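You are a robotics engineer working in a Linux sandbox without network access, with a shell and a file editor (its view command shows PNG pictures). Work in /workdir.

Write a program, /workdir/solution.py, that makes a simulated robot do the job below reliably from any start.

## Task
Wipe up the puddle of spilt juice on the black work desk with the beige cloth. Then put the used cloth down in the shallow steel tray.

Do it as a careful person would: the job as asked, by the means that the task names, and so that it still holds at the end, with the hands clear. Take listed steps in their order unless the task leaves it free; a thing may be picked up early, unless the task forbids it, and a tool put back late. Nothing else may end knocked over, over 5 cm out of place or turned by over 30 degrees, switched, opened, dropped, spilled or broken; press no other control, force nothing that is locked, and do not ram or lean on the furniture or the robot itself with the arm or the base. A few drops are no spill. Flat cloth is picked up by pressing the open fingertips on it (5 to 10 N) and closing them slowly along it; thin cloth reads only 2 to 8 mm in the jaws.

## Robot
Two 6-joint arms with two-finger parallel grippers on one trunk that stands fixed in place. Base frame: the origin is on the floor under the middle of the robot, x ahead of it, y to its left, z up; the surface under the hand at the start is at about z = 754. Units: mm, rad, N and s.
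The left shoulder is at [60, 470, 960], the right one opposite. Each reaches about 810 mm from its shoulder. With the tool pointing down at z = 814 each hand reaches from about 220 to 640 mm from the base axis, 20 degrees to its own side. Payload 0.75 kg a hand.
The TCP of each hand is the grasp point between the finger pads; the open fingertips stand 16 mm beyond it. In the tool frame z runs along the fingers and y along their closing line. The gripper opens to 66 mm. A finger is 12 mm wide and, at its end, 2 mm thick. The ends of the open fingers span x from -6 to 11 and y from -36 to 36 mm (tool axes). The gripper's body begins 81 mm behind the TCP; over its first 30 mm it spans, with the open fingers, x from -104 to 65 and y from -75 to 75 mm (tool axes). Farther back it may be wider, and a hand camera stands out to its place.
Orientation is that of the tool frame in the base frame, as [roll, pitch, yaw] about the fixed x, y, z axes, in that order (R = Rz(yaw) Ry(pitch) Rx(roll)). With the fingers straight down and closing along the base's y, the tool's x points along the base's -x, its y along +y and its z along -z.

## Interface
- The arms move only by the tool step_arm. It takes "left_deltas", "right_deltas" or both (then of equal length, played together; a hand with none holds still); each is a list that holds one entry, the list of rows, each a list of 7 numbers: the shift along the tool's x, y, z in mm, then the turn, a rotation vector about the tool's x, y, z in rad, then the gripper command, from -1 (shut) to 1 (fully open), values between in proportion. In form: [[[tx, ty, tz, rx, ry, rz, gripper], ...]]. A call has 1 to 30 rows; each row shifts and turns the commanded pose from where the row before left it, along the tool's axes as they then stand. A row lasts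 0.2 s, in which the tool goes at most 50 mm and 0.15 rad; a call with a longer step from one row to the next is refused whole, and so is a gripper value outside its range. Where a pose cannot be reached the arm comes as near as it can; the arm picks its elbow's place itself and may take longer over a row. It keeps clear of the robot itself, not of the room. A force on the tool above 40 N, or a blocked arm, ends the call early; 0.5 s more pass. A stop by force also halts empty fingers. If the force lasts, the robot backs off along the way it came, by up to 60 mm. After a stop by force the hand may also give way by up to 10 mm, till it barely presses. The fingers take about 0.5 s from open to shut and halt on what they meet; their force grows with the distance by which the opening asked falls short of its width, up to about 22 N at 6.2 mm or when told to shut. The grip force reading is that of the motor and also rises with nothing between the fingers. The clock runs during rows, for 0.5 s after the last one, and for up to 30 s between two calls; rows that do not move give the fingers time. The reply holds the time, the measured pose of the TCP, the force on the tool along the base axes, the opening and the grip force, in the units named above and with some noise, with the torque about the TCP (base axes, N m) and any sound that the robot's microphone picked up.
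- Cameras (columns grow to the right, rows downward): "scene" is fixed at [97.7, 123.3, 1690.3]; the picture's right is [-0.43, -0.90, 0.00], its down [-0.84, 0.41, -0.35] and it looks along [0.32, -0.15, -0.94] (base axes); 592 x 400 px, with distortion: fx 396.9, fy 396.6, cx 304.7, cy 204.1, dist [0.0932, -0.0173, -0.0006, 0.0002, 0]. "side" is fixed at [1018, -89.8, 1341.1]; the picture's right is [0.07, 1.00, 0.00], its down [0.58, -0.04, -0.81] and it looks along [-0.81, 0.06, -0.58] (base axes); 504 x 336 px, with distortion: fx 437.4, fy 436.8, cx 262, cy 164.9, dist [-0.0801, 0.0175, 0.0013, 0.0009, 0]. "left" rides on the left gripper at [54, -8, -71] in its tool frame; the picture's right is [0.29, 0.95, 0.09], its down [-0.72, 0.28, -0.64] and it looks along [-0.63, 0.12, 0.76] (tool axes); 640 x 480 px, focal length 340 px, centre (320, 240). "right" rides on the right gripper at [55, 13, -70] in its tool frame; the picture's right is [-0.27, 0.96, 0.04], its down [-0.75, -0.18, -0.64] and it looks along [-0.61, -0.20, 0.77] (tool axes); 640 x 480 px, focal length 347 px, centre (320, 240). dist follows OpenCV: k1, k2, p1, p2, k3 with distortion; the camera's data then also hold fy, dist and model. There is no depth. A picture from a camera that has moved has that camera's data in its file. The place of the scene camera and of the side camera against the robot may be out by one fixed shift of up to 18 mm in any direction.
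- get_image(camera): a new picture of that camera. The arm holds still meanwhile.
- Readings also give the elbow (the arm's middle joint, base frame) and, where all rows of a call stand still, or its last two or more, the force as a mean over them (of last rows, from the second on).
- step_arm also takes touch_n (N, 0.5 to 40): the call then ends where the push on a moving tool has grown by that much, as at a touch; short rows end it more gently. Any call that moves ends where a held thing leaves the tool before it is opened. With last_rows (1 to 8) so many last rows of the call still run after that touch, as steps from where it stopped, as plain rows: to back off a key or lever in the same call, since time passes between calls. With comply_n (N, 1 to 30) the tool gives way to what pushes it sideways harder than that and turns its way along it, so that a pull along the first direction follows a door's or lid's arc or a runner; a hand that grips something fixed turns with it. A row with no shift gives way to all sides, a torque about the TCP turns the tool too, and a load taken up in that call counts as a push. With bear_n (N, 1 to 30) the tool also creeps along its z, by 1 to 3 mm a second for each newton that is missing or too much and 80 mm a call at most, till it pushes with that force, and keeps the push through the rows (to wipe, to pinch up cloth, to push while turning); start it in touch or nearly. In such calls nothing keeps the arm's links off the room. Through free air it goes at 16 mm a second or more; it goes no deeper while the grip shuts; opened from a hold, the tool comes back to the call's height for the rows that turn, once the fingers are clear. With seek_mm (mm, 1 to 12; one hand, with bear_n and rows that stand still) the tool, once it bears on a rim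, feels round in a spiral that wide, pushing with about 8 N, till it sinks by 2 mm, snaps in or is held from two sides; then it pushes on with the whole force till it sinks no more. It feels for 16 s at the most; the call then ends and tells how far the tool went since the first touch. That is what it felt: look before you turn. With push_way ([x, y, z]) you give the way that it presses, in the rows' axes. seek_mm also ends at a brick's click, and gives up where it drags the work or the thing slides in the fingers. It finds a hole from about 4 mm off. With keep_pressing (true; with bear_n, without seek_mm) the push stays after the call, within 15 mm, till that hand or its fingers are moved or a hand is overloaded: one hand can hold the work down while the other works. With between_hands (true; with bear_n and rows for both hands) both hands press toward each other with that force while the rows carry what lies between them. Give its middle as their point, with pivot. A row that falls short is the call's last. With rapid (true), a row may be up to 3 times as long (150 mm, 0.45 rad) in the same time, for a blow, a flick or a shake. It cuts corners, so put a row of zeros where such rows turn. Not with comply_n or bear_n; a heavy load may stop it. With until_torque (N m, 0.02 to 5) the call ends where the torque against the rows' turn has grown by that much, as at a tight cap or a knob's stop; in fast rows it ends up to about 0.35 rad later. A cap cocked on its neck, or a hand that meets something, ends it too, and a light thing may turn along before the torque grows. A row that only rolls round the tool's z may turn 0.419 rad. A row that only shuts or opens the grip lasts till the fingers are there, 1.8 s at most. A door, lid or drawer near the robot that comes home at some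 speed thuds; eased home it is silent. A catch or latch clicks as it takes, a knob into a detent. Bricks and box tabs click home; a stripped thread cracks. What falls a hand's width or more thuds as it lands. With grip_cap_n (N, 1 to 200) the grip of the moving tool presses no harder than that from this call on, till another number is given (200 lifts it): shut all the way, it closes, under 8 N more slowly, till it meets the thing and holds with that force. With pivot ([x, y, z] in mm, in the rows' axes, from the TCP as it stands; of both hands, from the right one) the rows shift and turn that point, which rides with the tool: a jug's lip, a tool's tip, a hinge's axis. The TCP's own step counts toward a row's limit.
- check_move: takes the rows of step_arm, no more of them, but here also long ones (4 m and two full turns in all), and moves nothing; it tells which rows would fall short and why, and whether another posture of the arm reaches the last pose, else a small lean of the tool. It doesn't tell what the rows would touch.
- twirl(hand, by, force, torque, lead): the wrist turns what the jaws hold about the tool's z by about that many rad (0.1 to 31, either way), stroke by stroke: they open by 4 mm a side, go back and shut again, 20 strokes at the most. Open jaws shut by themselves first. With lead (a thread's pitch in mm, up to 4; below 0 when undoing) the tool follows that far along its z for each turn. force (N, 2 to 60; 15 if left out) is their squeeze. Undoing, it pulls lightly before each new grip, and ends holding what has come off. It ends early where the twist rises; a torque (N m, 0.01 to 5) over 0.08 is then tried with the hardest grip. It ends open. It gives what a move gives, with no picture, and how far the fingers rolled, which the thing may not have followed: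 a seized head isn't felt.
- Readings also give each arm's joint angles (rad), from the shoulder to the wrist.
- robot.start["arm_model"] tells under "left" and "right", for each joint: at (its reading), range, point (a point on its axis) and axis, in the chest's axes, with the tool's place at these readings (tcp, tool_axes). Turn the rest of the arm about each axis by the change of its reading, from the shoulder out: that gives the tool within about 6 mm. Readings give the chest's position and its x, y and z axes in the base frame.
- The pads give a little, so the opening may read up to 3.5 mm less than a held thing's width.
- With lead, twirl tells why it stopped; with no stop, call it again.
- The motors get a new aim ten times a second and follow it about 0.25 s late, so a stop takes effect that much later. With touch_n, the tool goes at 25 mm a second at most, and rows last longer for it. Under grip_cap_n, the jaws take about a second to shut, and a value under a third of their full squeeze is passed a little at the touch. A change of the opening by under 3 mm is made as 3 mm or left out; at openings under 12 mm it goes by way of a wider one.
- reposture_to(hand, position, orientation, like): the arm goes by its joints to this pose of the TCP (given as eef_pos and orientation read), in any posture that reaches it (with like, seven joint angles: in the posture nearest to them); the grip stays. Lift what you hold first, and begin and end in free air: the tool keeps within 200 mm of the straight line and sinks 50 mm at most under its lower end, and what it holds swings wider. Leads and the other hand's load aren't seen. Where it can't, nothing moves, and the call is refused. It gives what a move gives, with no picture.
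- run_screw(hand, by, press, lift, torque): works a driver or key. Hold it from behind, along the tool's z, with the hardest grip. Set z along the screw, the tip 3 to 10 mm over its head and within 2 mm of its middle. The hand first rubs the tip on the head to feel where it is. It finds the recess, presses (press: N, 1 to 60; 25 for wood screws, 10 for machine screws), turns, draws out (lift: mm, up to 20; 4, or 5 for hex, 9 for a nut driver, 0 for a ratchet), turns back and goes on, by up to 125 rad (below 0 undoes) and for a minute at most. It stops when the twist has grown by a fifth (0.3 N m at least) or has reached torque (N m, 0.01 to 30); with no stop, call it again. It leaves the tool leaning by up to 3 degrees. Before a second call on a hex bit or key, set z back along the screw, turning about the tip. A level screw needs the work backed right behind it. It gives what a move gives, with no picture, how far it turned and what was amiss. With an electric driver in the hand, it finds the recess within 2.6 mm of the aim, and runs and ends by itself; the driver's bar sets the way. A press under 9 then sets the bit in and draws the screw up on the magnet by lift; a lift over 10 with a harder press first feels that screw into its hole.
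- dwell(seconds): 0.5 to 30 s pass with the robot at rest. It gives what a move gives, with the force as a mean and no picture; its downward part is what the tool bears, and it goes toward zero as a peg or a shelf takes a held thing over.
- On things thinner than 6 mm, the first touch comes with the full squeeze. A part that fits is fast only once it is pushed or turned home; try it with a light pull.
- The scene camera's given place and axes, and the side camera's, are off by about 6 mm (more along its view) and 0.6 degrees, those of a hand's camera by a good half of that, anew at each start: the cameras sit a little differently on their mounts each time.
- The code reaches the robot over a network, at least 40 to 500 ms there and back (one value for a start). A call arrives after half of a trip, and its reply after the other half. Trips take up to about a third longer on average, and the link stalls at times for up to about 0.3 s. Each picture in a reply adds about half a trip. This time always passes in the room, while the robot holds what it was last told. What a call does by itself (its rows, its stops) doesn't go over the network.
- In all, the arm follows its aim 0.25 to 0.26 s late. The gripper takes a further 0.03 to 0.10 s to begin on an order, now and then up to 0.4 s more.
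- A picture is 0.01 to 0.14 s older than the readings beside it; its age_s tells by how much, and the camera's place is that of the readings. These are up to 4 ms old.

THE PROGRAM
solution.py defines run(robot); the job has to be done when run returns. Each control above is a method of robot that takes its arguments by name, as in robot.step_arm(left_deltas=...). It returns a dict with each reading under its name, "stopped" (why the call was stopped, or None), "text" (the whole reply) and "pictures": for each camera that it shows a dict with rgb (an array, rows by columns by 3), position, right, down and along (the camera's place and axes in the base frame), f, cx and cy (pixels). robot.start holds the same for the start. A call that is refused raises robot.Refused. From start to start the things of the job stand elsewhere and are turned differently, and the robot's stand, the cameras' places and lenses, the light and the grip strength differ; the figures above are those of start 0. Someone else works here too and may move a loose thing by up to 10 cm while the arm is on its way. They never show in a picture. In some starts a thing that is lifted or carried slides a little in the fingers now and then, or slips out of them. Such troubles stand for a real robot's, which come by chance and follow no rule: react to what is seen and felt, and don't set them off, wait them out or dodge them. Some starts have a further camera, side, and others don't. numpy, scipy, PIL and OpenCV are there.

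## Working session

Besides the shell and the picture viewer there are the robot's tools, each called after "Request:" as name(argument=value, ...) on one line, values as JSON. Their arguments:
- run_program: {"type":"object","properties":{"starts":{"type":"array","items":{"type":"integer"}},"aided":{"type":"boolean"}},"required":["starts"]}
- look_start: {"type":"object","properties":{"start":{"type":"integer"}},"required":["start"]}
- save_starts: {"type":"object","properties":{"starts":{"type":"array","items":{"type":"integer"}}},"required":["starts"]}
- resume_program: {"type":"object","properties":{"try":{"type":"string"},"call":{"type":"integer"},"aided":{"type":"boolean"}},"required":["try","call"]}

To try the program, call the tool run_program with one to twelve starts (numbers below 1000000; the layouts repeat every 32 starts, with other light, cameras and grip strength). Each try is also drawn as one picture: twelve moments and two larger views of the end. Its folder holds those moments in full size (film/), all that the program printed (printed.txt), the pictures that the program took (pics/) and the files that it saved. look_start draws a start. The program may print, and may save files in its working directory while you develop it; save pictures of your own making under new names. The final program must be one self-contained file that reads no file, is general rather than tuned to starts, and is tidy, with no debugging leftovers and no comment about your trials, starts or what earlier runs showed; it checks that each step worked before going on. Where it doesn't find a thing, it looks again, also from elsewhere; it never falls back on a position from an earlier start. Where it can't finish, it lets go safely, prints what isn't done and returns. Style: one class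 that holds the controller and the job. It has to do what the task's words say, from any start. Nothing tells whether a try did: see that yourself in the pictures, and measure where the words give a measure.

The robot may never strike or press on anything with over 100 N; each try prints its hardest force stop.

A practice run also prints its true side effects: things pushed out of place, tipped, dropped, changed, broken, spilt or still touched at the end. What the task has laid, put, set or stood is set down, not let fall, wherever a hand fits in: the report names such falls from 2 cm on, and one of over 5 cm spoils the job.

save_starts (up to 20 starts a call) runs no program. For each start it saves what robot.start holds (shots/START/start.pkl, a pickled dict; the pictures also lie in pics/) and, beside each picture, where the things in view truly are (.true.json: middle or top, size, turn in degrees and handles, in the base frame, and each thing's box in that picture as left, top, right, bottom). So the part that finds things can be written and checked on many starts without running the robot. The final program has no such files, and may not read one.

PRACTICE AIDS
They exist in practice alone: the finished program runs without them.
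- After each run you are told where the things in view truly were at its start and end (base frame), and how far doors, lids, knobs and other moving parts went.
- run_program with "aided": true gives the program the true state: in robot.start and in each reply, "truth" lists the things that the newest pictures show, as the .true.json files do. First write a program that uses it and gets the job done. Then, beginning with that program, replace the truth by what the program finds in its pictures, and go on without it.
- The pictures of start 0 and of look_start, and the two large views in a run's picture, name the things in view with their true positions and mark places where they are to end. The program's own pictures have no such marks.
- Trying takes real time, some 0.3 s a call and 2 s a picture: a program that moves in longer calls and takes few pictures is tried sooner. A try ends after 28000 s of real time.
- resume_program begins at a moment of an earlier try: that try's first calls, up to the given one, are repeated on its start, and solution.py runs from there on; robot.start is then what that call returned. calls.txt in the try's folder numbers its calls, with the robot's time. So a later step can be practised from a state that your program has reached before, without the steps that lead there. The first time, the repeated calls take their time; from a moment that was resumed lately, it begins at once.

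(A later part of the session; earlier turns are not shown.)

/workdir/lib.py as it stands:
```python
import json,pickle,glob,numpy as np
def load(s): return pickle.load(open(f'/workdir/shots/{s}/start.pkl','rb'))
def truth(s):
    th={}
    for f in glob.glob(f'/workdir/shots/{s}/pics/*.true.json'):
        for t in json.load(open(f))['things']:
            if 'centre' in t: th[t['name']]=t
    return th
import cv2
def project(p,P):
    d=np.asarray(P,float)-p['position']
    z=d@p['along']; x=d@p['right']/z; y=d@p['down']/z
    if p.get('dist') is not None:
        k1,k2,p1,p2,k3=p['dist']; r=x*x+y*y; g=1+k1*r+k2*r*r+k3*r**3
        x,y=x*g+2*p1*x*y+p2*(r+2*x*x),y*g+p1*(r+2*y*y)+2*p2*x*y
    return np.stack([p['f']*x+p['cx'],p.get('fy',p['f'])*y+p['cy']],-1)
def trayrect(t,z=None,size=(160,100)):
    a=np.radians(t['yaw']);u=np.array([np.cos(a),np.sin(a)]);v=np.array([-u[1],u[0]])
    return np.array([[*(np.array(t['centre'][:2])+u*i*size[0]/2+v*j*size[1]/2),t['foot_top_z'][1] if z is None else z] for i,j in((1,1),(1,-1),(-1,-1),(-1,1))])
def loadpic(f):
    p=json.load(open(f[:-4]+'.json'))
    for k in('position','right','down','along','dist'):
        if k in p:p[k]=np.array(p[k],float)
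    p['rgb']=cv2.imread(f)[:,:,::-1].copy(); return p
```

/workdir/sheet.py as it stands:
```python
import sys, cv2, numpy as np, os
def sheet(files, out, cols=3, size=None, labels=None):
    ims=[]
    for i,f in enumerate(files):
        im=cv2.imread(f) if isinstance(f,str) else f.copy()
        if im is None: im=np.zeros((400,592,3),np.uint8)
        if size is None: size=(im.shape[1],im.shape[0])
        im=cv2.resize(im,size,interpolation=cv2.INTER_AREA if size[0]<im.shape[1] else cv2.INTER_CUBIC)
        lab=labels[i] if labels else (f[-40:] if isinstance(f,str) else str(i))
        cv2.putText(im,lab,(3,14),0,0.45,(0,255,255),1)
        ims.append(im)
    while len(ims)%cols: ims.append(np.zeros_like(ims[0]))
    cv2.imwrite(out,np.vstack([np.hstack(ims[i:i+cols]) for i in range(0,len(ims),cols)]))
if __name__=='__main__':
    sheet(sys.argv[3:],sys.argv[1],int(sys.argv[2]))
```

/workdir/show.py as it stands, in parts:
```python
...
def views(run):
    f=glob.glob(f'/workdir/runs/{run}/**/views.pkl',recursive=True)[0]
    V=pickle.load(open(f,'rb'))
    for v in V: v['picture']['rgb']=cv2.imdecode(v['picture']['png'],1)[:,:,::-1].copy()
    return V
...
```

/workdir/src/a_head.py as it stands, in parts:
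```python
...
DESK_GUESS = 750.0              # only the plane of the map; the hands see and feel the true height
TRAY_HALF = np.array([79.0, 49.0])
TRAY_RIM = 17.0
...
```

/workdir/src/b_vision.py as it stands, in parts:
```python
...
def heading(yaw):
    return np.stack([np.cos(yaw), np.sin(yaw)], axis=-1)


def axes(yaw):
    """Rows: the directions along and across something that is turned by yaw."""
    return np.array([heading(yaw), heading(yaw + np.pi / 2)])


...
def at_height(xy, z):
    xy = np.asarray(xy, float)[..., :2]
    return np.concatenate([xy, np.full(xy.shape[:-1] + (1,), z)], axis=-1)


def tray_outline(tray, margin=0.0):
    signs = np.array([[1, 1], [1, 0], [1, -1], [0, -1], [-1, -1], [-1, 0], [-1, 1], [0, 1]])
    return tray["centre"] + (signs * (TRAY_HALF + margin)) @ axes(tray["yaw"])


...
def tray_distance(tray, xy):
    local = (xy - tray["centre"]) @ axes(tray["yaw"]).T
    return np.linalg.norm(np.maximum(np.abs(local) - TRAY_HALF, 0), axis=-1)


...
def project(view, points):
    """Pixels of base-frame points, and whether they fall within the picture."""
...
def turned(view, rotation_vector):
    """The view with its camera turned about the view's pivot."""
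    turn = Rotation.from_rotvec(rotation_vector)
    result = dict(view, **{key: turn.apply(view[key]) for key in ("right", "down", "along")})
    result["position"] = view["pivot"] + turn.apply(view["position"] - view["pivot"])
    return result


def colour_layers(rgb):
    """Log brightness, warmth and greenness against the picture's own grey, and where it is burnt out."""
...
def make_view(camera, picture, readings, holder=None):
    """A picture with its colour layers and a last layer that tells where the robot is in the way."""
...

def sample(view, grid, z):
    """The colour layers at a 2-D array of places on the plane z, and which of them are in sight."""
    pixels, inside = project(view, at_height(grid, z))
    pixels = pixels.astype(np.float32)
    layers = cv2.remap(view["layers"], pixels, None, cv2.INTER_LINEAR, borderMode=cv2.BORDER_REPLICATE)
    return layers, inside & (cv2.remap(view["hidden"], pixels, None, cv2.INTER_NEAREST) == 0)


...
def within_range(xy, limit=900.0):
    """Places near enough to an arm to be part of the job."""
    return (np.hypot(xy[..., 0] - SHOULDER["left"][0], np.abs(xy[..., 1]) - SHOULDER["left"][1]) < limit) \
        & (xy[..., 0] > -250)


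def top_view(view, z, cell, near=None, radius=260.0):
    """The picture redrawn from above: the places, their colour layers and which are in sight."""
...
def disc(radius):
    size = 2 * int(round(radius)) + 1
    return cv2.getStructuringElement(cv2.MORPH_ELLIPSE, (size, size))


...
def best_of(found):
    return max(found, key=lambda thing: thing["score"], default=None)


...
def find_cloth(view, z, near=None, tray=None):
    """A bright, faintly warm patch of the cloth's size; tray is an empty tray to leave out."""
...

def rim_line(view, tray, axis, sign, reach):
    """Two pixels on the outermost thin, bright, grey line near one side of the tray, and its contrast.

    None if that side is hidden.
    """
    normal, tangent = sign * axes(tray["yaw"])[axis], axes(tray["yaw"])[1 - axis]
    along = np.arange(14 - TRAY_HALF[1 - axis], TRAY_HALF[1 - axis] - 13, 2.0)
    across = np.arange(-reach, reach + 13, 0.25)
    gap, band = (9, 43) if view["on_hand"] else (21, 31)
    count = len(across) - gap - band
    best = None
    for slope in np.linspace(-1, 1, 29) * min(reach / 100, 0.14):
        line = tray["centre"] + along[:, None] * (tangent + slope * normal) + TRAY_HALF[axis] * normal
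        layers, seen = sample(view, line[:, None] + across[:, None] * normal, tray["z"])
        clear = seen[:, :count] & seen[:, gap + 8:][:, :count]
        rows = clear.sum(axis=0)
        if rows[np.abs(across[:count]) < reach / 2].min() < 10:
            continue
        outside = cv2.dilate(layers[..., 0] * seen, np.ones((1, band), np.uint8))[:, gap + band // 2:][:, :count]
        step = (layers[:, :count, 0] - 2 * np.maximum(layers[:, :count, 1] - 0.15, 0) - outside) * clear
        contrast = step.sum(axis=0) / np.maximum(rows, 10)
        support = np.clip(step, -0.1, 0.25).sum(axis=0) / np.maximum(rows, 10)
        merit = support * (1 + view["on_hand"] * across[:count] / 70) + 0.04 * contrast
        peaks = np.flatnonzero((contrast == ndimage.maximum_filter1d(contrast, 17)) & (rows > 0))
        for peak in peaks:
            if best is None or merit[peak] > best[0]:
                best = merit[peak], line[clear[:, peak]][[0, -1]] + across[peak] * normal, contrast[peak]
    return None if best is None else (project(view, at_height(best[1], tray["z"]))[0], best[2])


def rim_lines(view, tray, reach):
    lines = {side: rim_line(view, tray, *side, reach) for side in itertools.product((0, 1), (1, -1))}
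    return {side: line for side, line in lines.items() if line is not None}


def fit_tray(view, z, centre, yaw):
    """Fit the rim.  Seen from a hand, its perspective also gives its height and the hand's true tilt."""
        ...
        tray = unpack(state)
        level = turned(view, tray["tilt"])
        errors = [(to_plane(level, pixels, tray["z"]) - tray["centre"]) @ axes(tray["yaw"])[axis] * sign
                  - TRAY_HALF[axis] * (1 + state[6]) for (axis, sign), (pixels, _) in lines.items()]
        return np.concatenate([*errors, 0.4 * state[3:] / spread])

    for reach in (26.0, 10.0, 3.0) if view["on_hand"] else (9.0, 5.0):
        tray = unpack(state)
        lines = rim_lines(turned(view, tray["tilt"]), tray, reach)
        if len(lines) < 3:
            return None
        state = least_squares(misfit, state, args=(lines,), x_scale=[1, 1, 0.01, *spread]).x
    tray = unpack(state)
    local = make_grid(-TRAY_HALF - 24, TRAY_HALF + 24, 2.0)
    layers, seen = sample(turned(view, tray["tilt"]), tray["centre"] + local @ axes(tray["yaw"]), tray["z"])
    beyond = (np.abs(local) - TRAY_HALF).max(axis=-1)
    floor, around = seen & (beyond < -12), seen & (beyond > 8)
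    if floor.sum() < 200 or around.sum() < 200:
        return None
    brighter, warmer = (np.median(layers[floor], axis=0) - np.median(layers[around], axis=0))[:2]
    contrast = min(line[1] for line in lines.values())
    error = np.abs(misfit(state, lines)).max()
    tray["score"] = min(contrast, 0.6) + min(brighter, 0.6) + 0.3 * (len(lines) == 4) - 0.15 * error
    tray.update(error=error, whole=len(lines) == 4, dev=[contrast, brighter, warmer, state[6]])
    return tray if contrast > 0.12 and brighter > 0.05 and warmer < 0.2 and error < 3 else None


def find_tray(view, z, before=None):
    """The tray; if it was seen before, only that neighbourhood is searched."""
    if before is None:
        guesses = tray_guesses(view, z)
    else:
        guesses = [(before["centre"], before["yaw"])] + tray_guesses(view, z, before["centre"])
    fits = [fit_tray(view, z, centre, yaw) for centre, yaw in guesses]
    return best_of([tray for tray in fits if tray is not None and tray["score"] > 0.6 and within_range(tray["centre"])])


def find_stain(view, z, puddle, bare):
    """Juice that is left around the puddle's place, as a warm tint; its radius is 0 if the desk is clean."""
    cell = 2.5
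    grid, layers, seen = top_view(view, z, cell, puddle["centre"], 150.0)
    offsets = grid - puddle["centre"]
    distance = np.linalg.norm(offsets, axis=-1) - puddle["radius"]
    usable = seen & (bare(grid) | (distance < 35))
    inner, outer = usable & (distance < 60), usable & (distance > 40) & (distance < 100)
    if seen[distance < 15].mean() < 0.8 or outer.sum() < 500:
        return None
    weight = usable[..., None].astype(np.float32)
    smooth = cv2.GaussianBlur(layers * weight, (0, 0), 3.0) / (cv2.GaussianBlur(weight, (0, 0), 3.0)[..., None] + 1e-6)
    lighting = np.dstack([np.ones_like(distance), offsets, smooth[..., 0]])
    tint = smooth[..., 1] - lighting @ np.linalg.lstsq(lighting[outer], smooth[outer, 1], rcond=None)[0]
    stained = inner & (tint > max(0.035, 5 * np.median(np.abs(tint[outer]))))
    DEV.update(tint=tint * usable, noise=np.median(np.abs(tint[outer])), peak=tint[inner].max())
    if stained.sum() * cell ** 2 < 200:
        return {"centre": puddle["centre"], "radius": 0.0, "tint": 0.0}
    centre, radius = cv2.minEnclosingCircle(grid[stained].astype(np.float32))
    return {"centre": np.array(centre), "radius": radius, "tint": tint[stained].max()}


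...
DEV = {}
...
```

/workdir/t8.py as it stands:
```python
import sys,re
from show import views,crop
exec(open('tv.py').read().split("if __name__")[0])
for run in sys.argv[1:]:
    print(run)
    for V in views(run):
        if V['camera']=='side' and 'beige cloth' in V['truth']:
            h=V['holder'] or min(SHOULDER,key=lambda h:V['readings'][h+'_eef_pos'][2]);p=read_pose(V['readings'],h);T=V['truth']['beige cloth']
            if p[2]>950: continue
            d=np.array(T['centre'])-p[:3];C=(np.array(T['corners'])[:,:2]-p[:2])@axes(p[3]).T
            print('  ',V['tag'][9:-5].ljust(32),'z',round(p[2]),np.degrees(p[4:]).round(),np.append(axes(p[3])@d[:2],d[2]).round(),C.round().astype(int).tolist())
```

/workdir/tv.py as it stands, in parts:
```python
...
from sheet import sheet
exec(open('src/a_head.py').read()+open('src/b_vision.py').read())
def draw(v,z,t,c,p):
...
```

View /workdir/view/a.png

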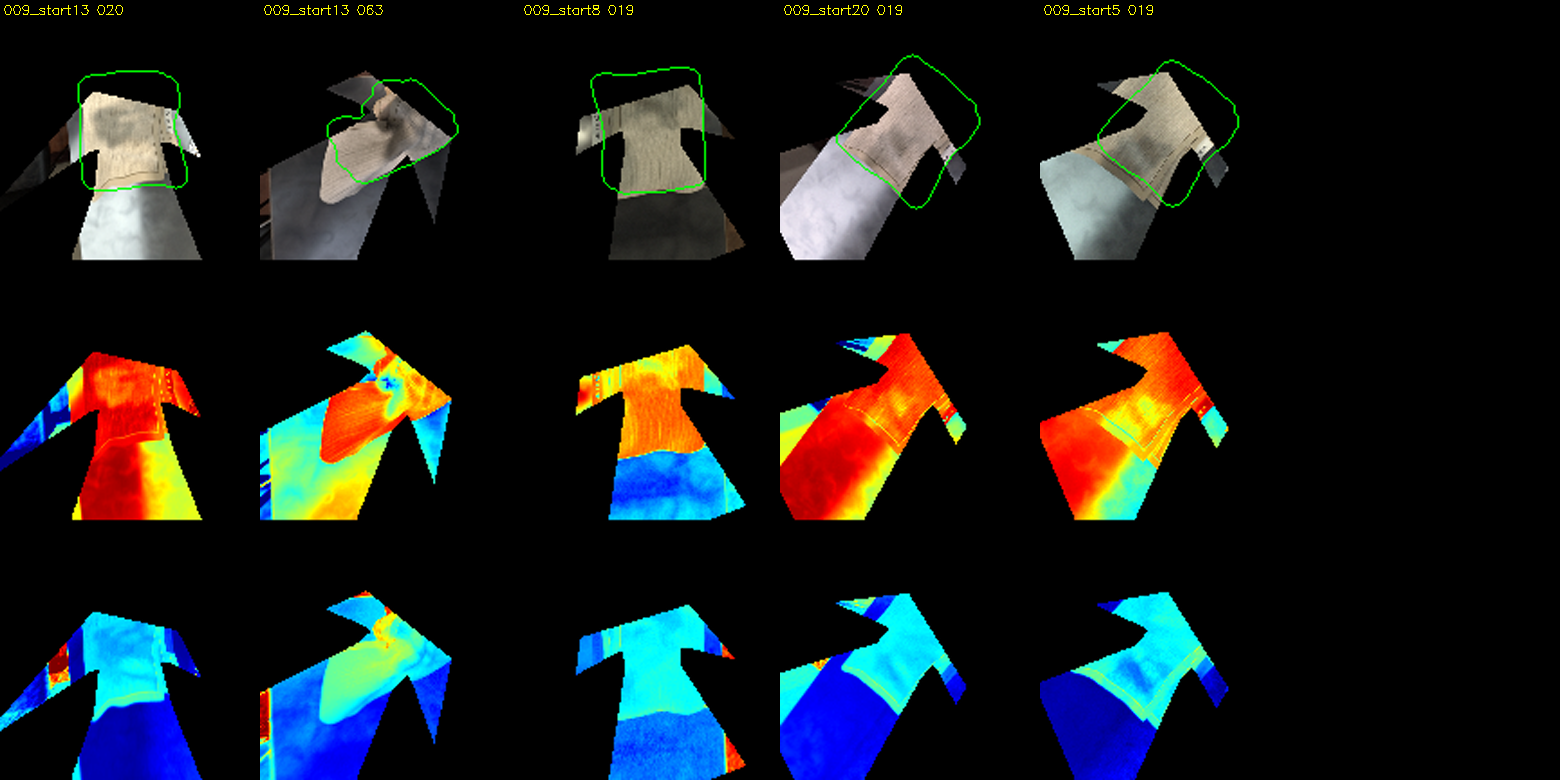

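View /workdir/view/b.png

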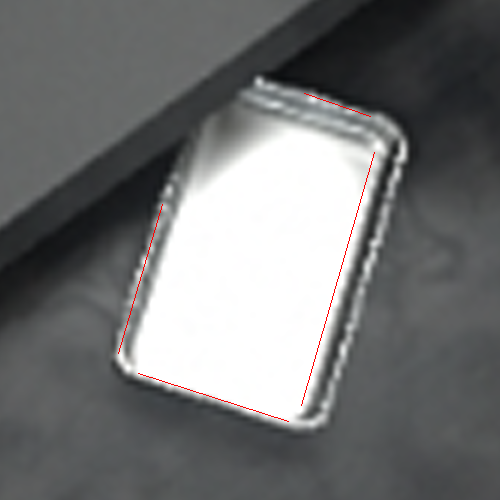

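```bash
cd /workdir && python3 t8.py 009_start5 009_start13 009_start20 | cut -c1-200; grep -v "^    #" runs/009_start5/*/log.txt runs/009_start5/log.txt 2>/dev/null | cut -d: -f2- | cut -c1-260 | head -40
```

```text
009_start5
   pick_up-press                    z 776 [0. 0.] [ -2. -14. -16.] [[76, -85], [85, 66], [-78, 57], [-86, -80]]
   wipe-lower-travel                z 948 [-1.  2.] [  2.  -3. -33.] [[-81, 20], [-70, -41], [85, -24], [78, 21]]
   wipe-press                       z 783 [-1.  3.] [  3.  -1. -13.] [[-73, 36], [-62, -46], [87, -47], [74, 50]]
   wipe-stand_aside                 z 948 [0. 4.] [ -1.  -1. -33.] [[-73, -40], [82, -22], [48, 39], [-82, 26]]
   wipe-lower-travel                z 941 [1. 3.] [  1.  -2. -33.] [[-80, 26], [-67, -43], [83, -23], [49, 40]]
   wipe-press                       z 781 [-0.  3.] [-1. -1. -8.] [[-87, 22], [-69, -48], [61, -51], [46, 56]]
   put_in_tray-let_go-lower-travel  z 947 [ 4. 17.] [  7.  -2. -32.] [[84, -43], [61, 37], [-72, 31], [-66, -37]]
009_start13
   pick_up-press                    z 763 [-0. 32.] [ 22.   6. -17.] [[96, -70], [114, 80], [-51, 81], [-64, -55]]
   wipe-lower-travel                z 874 [1. 7.] [  3.   4. -41.] [[54, -26], [65, 46], [-70, 40], [-69, -24]]
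   wipe-press                       z 766 [-1.  9.] [  8.   5. -10.] [[83, -51], [71, 55], [-53, 59], [-73, -15]]
   wipe-stand_aside                 z 886 [1. 6.] [  3.   1. -41.] [[52, -39], [74, 27], [-68, 45], [-75, -11]]
   lay_down-let_go-lower-travel     z 897 [-0. -0.] [  1.   2. -40.] [[-74, -13], [50, -35], [66, 34], [-67, 44]]
   lay_down-let_go-lower            z 784 [-0. -0.] [  5.   5. -21.] [[-72, -20], [84, -43], [66, 49], [-65, 45]]
   lay_down                         z 878 [ 2. -1.] [   5.   -4. -117.] [[-70, -46], [95, -45], [66, 50], [-70, 44]]
   pick_up-press                    z 760 [-0.  6.] [ 0. 11. -2.] [[81, 43], [-81, 67], [-70, -34], [65, -47]]
   put_in_tray-let_go-lower-travel  z 898 [-0.  1.] [ -0.  -0. -10.] [[74, 26], [-74, 43], [-75, -35], [66, -48]]
   put_in_tray-let_go-lower         z 804 [ 0. -0.] [ -1.  -0. -10.] [[73, 27], [-73, 51], [-73, -38], [66, -47]]
009_start20
   pick_up-press                    z 766 [1. 0.] [  7.   0. -17.] [[87, -69], [93, 82], [-70, 71], [-75, -67]]
   wipe-lower-travel                z 887 [ 0. -1.] [  3.   4. -33.] [[76, -11], [70, 41], [-61, 54], [-72, -17]]
   wipe-press                       z 774 [-0.  1.] [  4.   3. -15.] [[94, -26], [50, 64], [-73, 49], [-66, -47]]
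   wipe-stand_aside                 z 896 [-0. -1.] [  5.   2. -34.] [[77, -15], [69, 43], [-59, 54], [-67, -25]]
   wipe-lower-travel                z 889 [-0. -1.] [  2.   2. -33.] [[72, -15], [67, 42], [-61, 55], [-71, -24]]
   wipe-press                       z 773 [-0.  1.] [  2.   5. -14.] [[93, -21], [46, 68], [-71, 50], [-67, -47]]
   wipe-stand_aside                 z 897 [-0. -1.] [  5.   4. -34.] [[78, -14], [63, 51], [-58, 56], [-68, -23]]
   put_in_tray-let_go-lower-travel  z 891 [13. 23.] [  9.  16. -35.] [[47, -30], [85, 12], [-51, 66], [-69, 6]]
   put_in_tray-let_go-lower         z 806 [13. 24.] [  6.  16. -30.] [[64, -11], [41, 68], [-56, 67], [-52, -32]]
survey t=0.0 cpu=0.3
  locate tray <f> -> {'centre': [339.8, 44.6], 'yaw': -2.38, 'z': 766.94, 'tilt': [0.0, 0.0, 0.0], 'error': 1.21, 'whole': True, 'score': 1.38}
  locate puddle <f> -> {'centre': [218.75, -280.0], 'radius': 34.12, 'score': 3.46, 'whole': True}
  locate cloth <f> -> {'centre': [317.6, -489.75], 'size': [169.01, 151.72], 'yaw': 2.45, 'score': 2.39, 'whole': True}
  choose right <(11424, 6)> <(11424,)> reach the tray -> [339.8, 44.6, 805.0, 0.77, 0.08, 0.24]
  tie right {'centre': [339.8, 44.6], 'yaw': -2.38, 'z': 766.94, 'tilt': [0.0, 0.0, 0.0], 'error': 1.21, 'whole': True, 'score': 1.38} None -> None
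  choose right <(496, 6)> <(496,)> see the puddle -> [200.1, -303.5, 815.0, 0.9, 0.0, 0.0]
  tie right {'centre': [218.75, -280.0], 'radius': 34.12, 'score': 3.46, 'whole': True} {'centre': [228.75, -262.5], 'radius': 34.82, 'score': 3.36, 'whole': True} -> None
  survey -> None ties=[('r', [10.0, 17.5])] desk=750.0
pick_up t=20.1 cpu=1.4
  choose right <(5760, 6)> <(5760,)> pinch the cloth -> [326.33, -474.49, 772.0, 5.59, 0.0, 0.0]
  pick_up -> None ties=[('r', [10.0, 17.5])] desk=750.0
wipe t=48.1 cpu=1.6
  choose right <(8928, 6)> <(8928,)> wipe -> [242.3, -268.55, 772.0, 2.8, 0.0, 0.05]
  choose right <(189, 6)> <(189,)> stand aside -> [516.11, -529.73, 895.0, 1.83, 0.02, 0.07]
  locate wiped place <f> -> {'centre': [200.0, -278.75], 'radius': 19.76}
  wipe -> None
wipe t=84.0 cpu=2.4
  choose right <(8928, 6)> <(8928,)> wipe -> [224.26, -264.4, 772.0, 3.0, 0.0, 0.05]
  choose right <(189, 6)> <(189,)> stand aside -> [465.05, -251.97, 895.0, 2.59, 0.01, 0.07]
  locate wiped place <f> -> {'centre': [218.75, -280.0], 'radius': 0.0}
  wipe -> None
put_in_tray t=112.8 cpu=3.2
  choose right <(189, 6)> <(189,)> stand aside -> [430.66, -197.58, 895.0, 2.73, 0.01, 0.07]
  locate tray <f> -> {'centre': [339.81, 44.57], 'yaw': -2.38, 'z': 766.95, 'tilt': [0.0, 0.0, 0.0], 'error': 0.98, 'whole': True, 'score': 1.4}
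  choose right <(11424, 6)> <(11424,)> reach the tray -> [347.81, 58.57, 805.0, 0.77, 0.08, 0.3]
  put_in_tray -> None
```

```bash
cd /workdir && python3 show.py '(left|right|scene)_put_in_tray' 4 009_start13 009_start8 009_start20 009_start5
```

```text
(no output)
```

View /workdir/view/a.png

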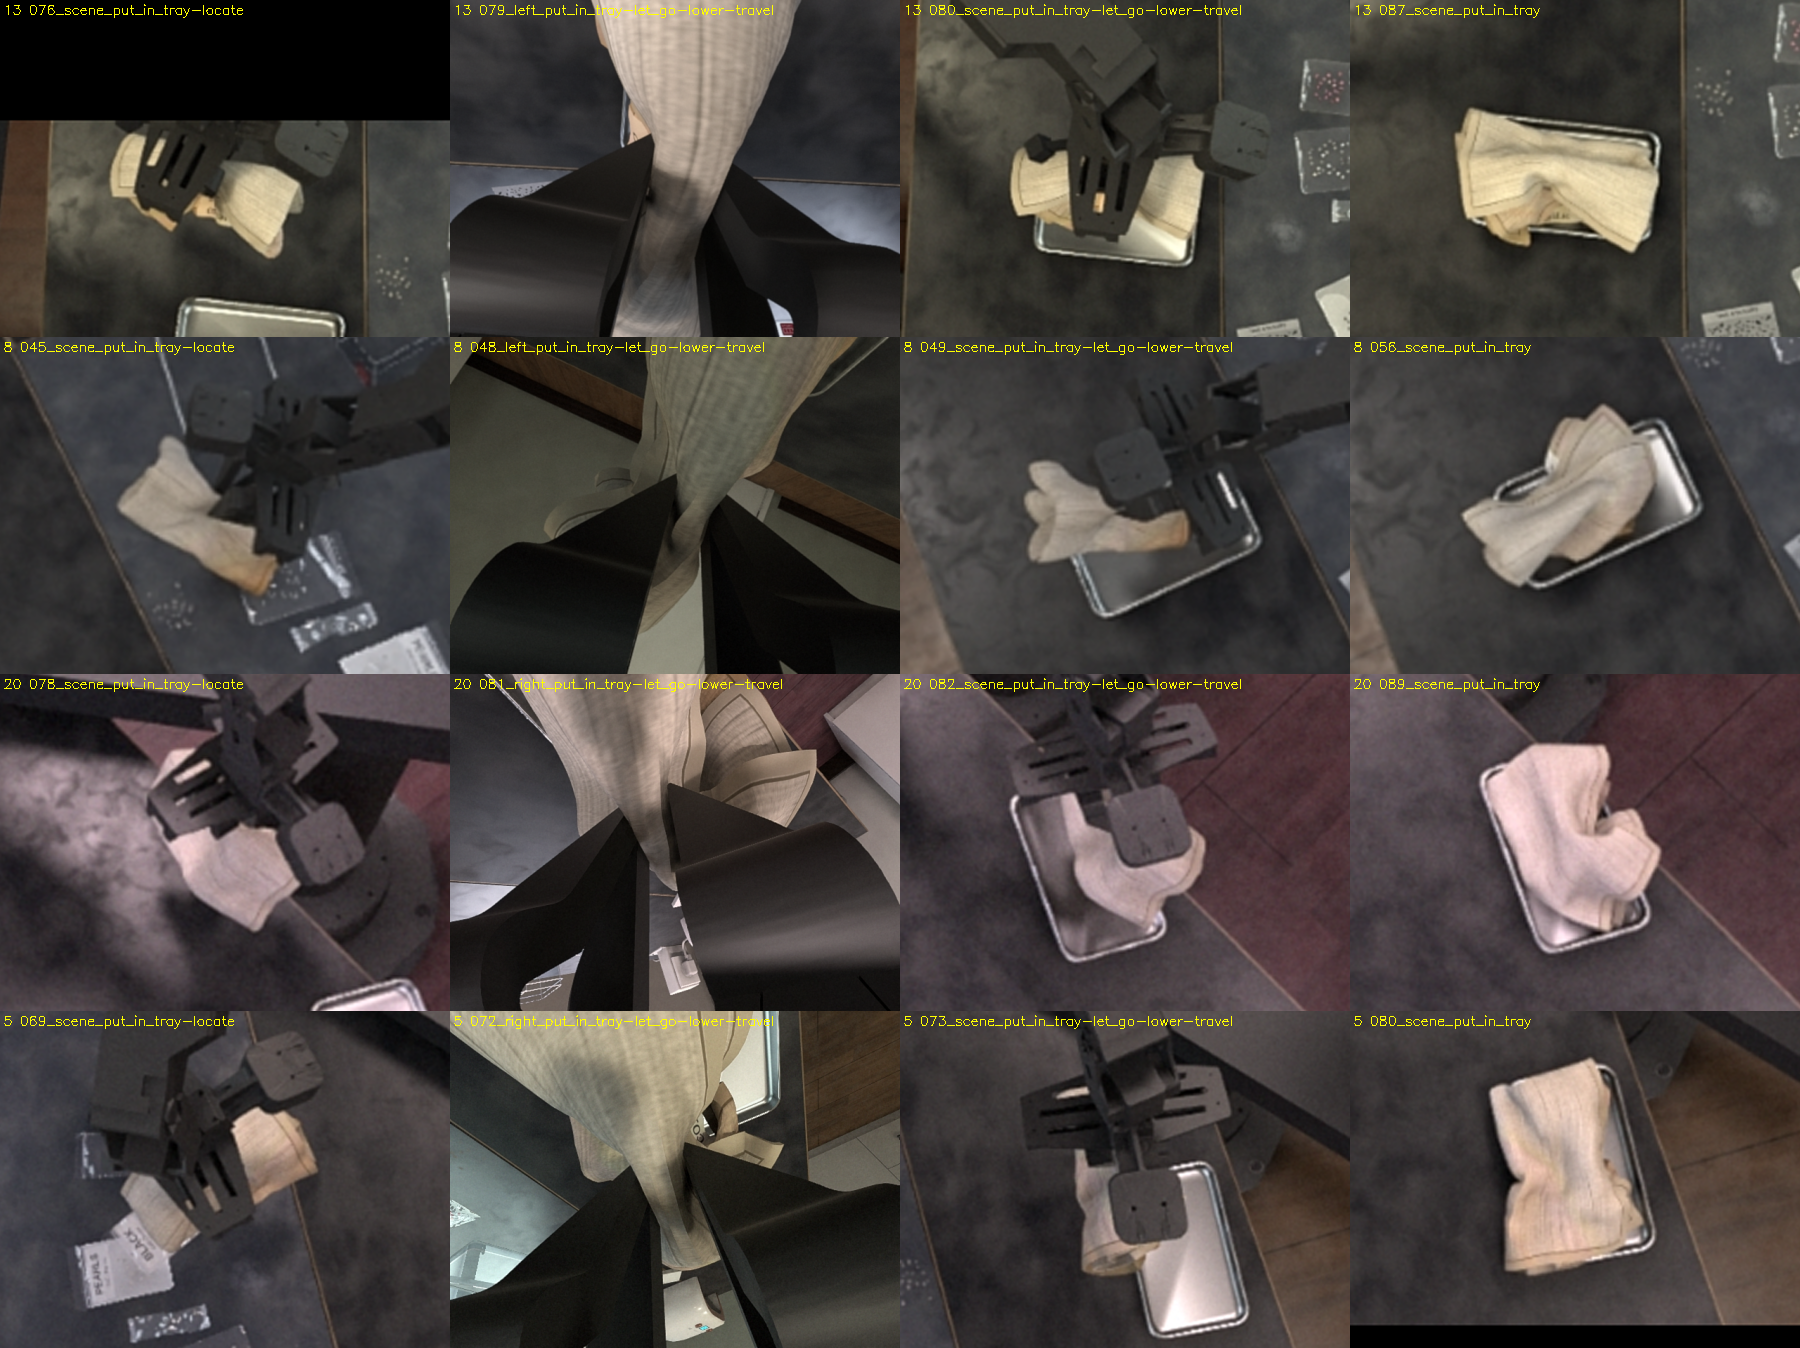

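```bash
cd /workdir && python3 - <<'E'
s=open('src/b_vision.py').read()
s=s.replace('''def rim_line(view, tray, axis, sign, reach):
    """Two pixels on the outermost thin, bright, grey line near one side of the tray, and its contrast.

    None if that side is hidden.
    """''','''def rim_line(view, tray, axis, sign, reach, outward):
    """Two pixels on a thin, bright, grey line near one side of the tray, and its contrast; None if hidden.

    outward is how much an outer line is preferred to an inner one.
    """''')
s=s.replace('''support * (1 + view["on_hand"] * across[:count] / 70)''','''support * (1 + outward * across[:count])''')
s=s.replace('''def rim_lines(view, tray, reach):
    lines = {side: rim_line(view, tray, *side, reach) for side in itertools.product((0, 1), (1, -1))}
    return {side: line for side, line in lines.items() if line is not None}


def fit_tray(view, z, centre, yaw):''','''def fit_tray(view, z, centre, yaw, outward):''')
s=s.replace('''        lines = rim_lines(turned(view, tray["tilt"]), tray, reach)
''','''        lines = {side: rim_line(turned(view, tray["tilt"]), tray, *side, reach, outward)
                 for side in itertools.product((0, 1), (1, -1))}
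        lines = {side: line for side, line in lines.items() if line is not None}
''')
s=s.replace('''    tray["score"] = min(contrast, 0.6) + min(brighter, 0.6) + 0.3 * (len(lines) == 4) - 0.15 * error
''','''    tray["score"] = min(contrast, 0.6) + min(brighter, 0.6) + 0.3 * (len(lines) == 4) - 0.15 * error
''')
s=s.replace('''    fits = [fit_tray(view, z, centre, yaw) for centre, yaw in guesses]
    return best_of([tray for tray in fits if tray is not None and tray["score"] > 0.6 and within_range(tray["centre"])])
''','''    fits = [fit_tray(view, z, centre, yaw, outward) for centre, yaw in guesses
            for outward in ((0.014,) if view["on_hand"] else (0.014, 0.0))]
    needed = 0.95 if before is None else 0.6
    return best_of([tray for tray in fits if tray is not None and tray["score"] > needed])


def tray_moved(tray, before, now):
    """Whether thin bright lines, like the rim's, have come or gone around the tray from one view to the next."""
    cell = 2.0
    (grid, old, seen_before), (_, new, seen_now) = (
        top_view(view, DESK_GUESS + TRAY_RIM, cell, tray["centre"], 200.0) for view in (before, now))
    old, new = (cv2.morphologyEx(layers[..., 0], cv2.MORPH_TOPHAT, disc(3)) for layers in (old, new))
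    changed = ((old > 0.35) & (cv2.dilate(new, disc(1)) < 0.4 * old)) \\
        | ((new > 0.35) & (cv2.dilate(old, disc(1)) < 0.4 * new))
    distance = tray_distance(tray, grid)
    watched = ndimage.binary_erosion(seen_before & seen_now, disc(4)) & (distance > -5) & (distance < 100)
    DEV.update(changed=changed & watched, watched=watched, old=old, new=new)
    return (changed & watched).sum() * cell ** 2 > 200
''')
s=s.replace('''    local = (xy - tray["centre"]) @ axes(tray["yaw"]).T
    return np.linalg.norm(np.maximum(np.abs(local) - TRAY_HALF, 0), axis=-1)
''','''    """How far places lie outside the tray's rim; negative inside it."""
    return (np.abs((xy - tray["centre"]) @ axes(tray["yaw"]).T) - TRAY_HALF).max(axis=-1)
''')
s=s.replace('''def sample(view, grid, z):''','''def without(view, places, z):
    """The view with these places of the plane z counted as hidden."""
    mask = np.zeros_like(view["hidden"])
    pixels, inside = project(view, at_height(places, z))
    mask[tuple(np.round(pixels[inside]).astype(int).T[::-1])] = 1
    return dict(view, hidden=view["hidden"] | cv2.dilate(mask, disc(2)))


def sample(view, grid, z):''')
open('src/b_vision.py','w').write(s)
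E
cat > t12.py <<'E'
import sys,re
from show import views,crop
exec(open('tv.py').read().split("if __name__")[0])
ims=[];labs=[]
for run in sys.argv[1:]:
    VV=views(run);mk=lambda V:make_view('scene',V['picture'],V['readings'],V['holder'])
    B=mk([V for V in VV if re.search('scene_put_in_tray-locate',V['tag'])][0])
    for V in VV:
        if re.search('scene_put_in_tray($|.*travel)',V['tag']):
            v=mk(V);t=V['tray'];o=''
            if not V['holder']:
                c=find_cloth(v,767.,t['centre'])
                if c:
                    o=f"cloth sc={c['score']:.2f} {c['size'].round()} off={(axes(t['yaw'])@(c['centre']-t['centre'])).round()} in={(tray_distance(t,c['places'])<0).mean():.2f}"
                    v=without(v,c['places'],775.)
                T=V['truth']
                if len(T)==2:o+=f" true {(axes(t['yaw'])@(np.array(T['beige cloth']['centre'])-T['steel tool tray']['centre'])[:2]).round()}"
            m=tray_moved(t,B,v);print(run,V['tag'][:3],m,DEV['changed'].sum()*4,'rim visible',((DEV['old']>.35)&DEV['watched']&(tray_distance(t,top_view(v,767.,2.,t['centre'],200)[0])<6)).sum()*4,o)
            im=np.dstack([DEV['watched']*70,np.clip(DEV['old']*400,0,255),np.clip(DEV['new']*400,0,255)]).astype(np.uint8);im[DEV['changed']]=255
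            ims.append(im);labs.append(run+V['tag'][:3])
sheet(ims,'view/b.png',4,(400,400),labs)
E
python3 t12.py 009_start13 009_start8 009_start20 009_start5;  python3 tv.py scene | cut -c1-60
```

```text
009_start13 080 False 96 rim visible 232 
009_start13 087 False 0 rim visible 8 cloth sc=1.94 [177. 110.] off=[-9. -4.] in=0.88 true [-4. -7.]
009_start8 049 True 248 rim visible 8 
009_start8 056 False 188 rim visible 0 cloth sc=1.56 [190. 132.] off=[10. -9.] in=0.76
009_start20 082 False 112 rim visible 0 
009_start20 089 False 4 rim visible 8 cloth sc=1.52 [163. 126.] off=[ 5. -6.] in=0.86
009_start5 073 False 0 rim visible 340 
009_start5 080 False 0 rim visible 0 cloth sc=2.12 [166. 120.] off=[-2. 15.] in=0.79
  0 NO TRAY | cloth sc=2.35 w=1 [175. 158.] [6. 6.] | pud sc
  2 NO TRAY | cloth sc=2.48 w=1 [165. 148.] [-7. 11.] | pud 
 16 tray sc=1.43 e=0.5 w=1 [18. -7.] -0.7 | cloth sc=1.68 w=
 18 NO TRAY | cloth sc=2.45 w=0 [178. 155.] [24.  7.] | pud 
 24 tray sc=1.35 e=1.0 w=1 [ 2. 23.] -0.2 | cloth sc=2.08 w=
 28 tray sc=1.06 e=0.5 w=0 [6. 7.] -0.2 | cloth sc=2.33 w=0 
 31 tray sc=1.42 e=0.6 w=1 [-4.  2.] -0.0 | cloth sc=1.15 w=
 37 tray sc=1.44 e=0.4 w=1 [-2.  3.] -1.0 | cloth sc=1.55 w=
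101 tray sc=1.45 e=0.3 w=1 [ 2. -6.] -0.2 | cloth sc=2.48 w=
103 NO TRAY | cloth sc=2.39 w=0 [170. 157.] [-7. 14.] | pud 
104 tray sc=1.38 e=0.8 w=1 [-5. -6.] -0.2 | cloth sc=2.47 w=
105 tray sc=1.36 e=1.0 w=1 [  3. -23.] 0.4 | cloth sc=2.37 w
106 NO TRAY | cloth sc=2.36 w=0 [175. 157.] [23.  9.] | pud 
115 tray sc=1.14 e=0.4 w=0 [-1. -9.] -0.0 | cloth sc=2.40 w=
118 NO TRAY | cloth sc=2.35 w=0 [178. 158.] [30. -8.] | pud 
120 tray sc=1.35 e=1.0 w=1 [-16.  -4.] -0.0 | cloth sc=2.53 
121 NO TRAY | cloth sc=2.48 w=0 [175. 152.] [ 1. -3.] | pud 
123 tray sc=1.45 e=0.4 w=1 [ 7. 13.] 0.3 | cloth sc=1.97 w=0
126 tray sc=1.16 e=0.3 w=0 [-4. 10.] -0.1 | cloth sc=1.52 w=
131 NO TRAY | cloth sc=2.43 w=1 [170. 155.] [ -2. -12.] | pu
[0.02264088 1.12693542 0.11433445 0.02272489] 20 of 80
```

View /workdir/view/b.png

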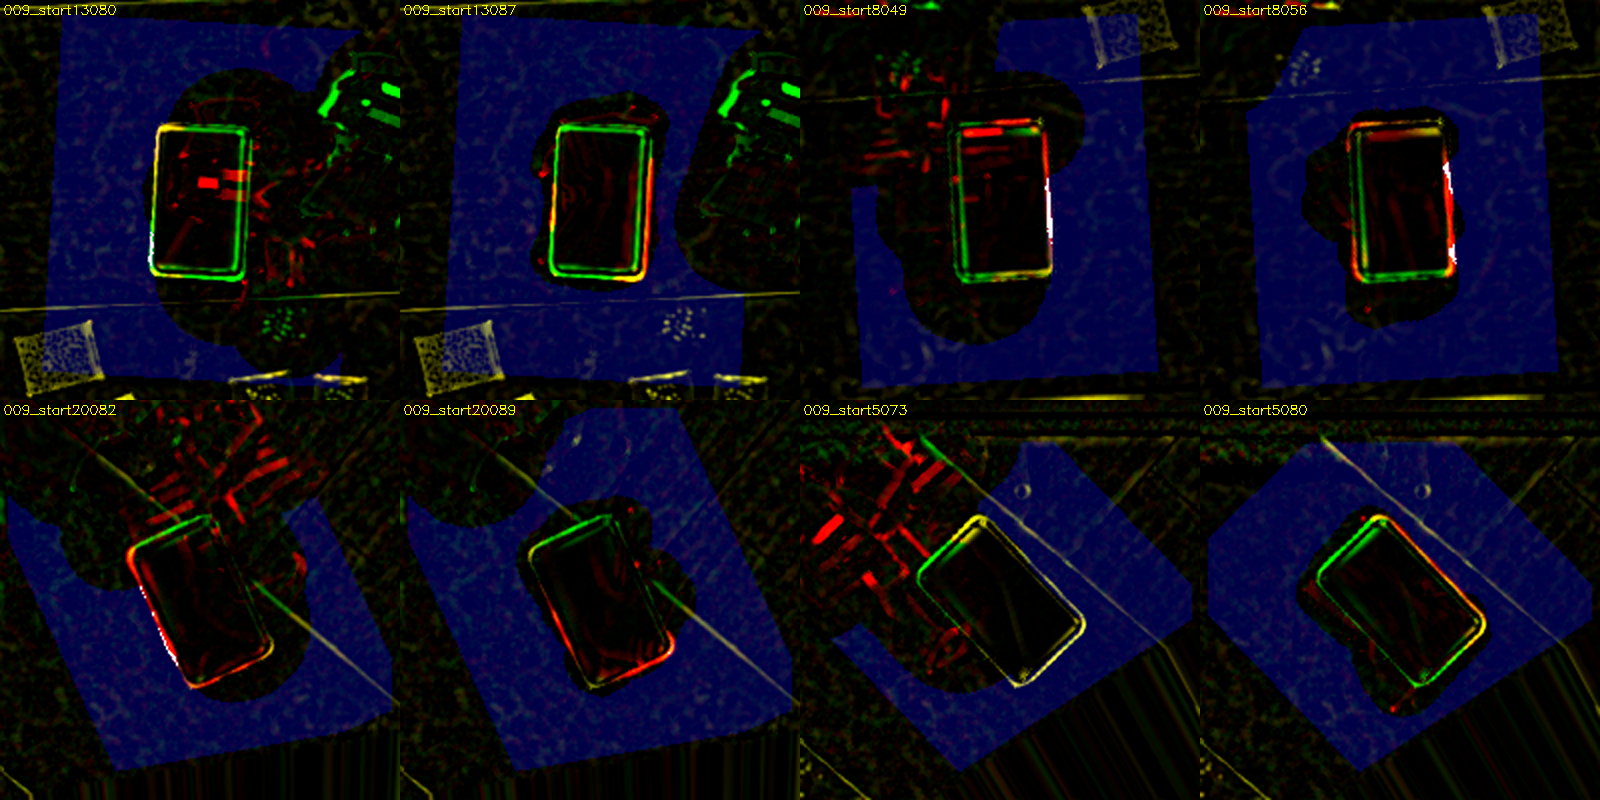

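```bash
cd /workdir && python3 - <<'E'
s=open('src/b_vision.py').read()
a=s.index('def tray_moved');b=s.index('def find_stain')
s=s[:a]+'''def tray_moved(tray, before, now):
    """Whether, from one view to the next, the rim has left its place or sharp edges have come up around it."""
    cell = 2.0
    (grid, old, seen_before), (_, new, seen_now) = (
        top_view(view, DESK_GUESS + TRAY_RIM, cell, tray["centre"], 200.0) for view in (before, now))
    old, new = (layers[..., 0] - cv2.erode(layers[..., 0], disc(3)) for layers in (old, new))
    distance = tray_distance(tray, grid)
    gone = (old > 0.45) & (cv2.dilate(new, disc(1)) < 0.3 * old) & (np.abs(distance) < 4)
    come = (new > 0.45) & (cv2.dilate(old, disc(1)) < 0.4 * new) & (distance > 6) & (distance < 100)
    watched = ndimage.binary_erosion(seen_before & seen_now, disc(3))
    DEV.update(changed=(gone | come) & watched, watched=watched, old=old, new=new)
    return ((gone | come) & watched).sum() * cell ** 2 > 200


'''+s[b:]
open('src/b_vision.py','w').write(s)
t=open('t12.py').read()
t=t.replace("            ims.append(im);labs.append(run+V['tag'][:3])","""            ims.append(im);labs.append(run+V['tag'][:3])
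            o=[]
            for r in (20,40,90):
              for a in np.arange(8)*np.pi/4:
                d=r*heading(a+t['yaw']);t2=dict(t,centre=t['centre']+d)
                P=lambda q:project(B,at_height(q,767.))[0]
                m=np.zeros(B['hidden'].shape,np.uint8);cv2.fillConvexPoly(m,P(tray_outline(t,5)).round().astype(np.int32),1)
                rgb=cv2.inpaint(B['rgb'],cv2.dilate(m,disc(2)),3,1);sh=(P(t2['centre'])-P(t['centre'])).round().astype(int)[::-1]
                m2=np.roll(m,sh,(0,1))>0;rgb[m2]=np.roll(B['rgb'],sh,(0,1))[m2]
                tray_moved(t2,dict(B,layers=colour_layers(rgb)),v);o.append(int(DEV['changed'].sum()*4))
            print('    ',o)""")
open('t12.py','w').write(t)
E
python3 t12.py 009_start13 009_start8 009_start20 009_start5
```

```text
009_start13 080 False 0 rim visible 628 
     [188, 620, 700, 572, 204, 636, 760, 664, 488, 656, 696, 680, 580, 944, 848, 940, 968, 748, 692, 1336, 1268, 1516, 892, 1260]
009_start13 087 False 0 rim visible 44 cloth sc=1.94 [177. 110.] off=[-9. -4.] in=0.88 true [-4. -7.]
     [340, 984, 936, 708, 116, 360, 568, 516, 680, 1064, 632, 1236, 668, 964, 840, 824, 1020, 1092, 624, 852, 1064, 1188, 884, 1052]
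009_start8 049 True 240 rim visible 820 
     [384, 1004, 852, 824, 316, 936, 908, 928, 528, 1244, 1044, 920, 468, 900, 908, 968, 1200, 1140, 1080, 1756, 1276, 940, 1332, 1464]
009_start8 056 False 0 rim visible 424 cloth sc=1.56 [190. 132.] off=[10. -9.] in=0.76
     [0, 860, 776, 1316, 668, 1080, 768, 668, 248, 1008, 1040, 1340, 868, 1140, 1232, 896, 1016, 1288, 1212, 1668, 1536, 1900, 2100, 1804]
009_start20 082 False 92 rim visible 660 
     [188, 752, 896, 800, 204, 616, 704, 672, 292, 900, 1100, 928, 428, 912, 724, 744, 560, 1540, 1200, 748, 736, 1252, 1500, 812]
009_start20 089 False 0 rim visible 112 cloth sc=1.52 [163. 126.] off=[ 5. -6.] in=0.86
     [616, 1204, 1120, 964, 384, 440, 220, 260, 704, 1636, 1400, 1096, 472, 760, 1072, 976, 720, 1524, 1504, 844, 504, 976, 1580, 1504]
009_start5 073 False 0 rim visible 2168 
     [1308, 1512, 1188, 1256, 584, 1140, 632, 1508, 1396, 1976, 1576, 1764, 772, 1148, 1296, 1832, 1584, 2012, 2680, 2000, 652, 1908, 2204, 1972]
009_start5 080 True 212 rim visible 228 cloth sc=2.12 [166. 120.] off=[-2. 15.] in=0.79
     [784, 532, 176, 520, 724, 1184, 672, 1004, 992, 872, 892, 720, 884, 996, 1016, 1148, 1304, 1764, 1516, 1040, 644, 1196, 1268, 1316]
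```

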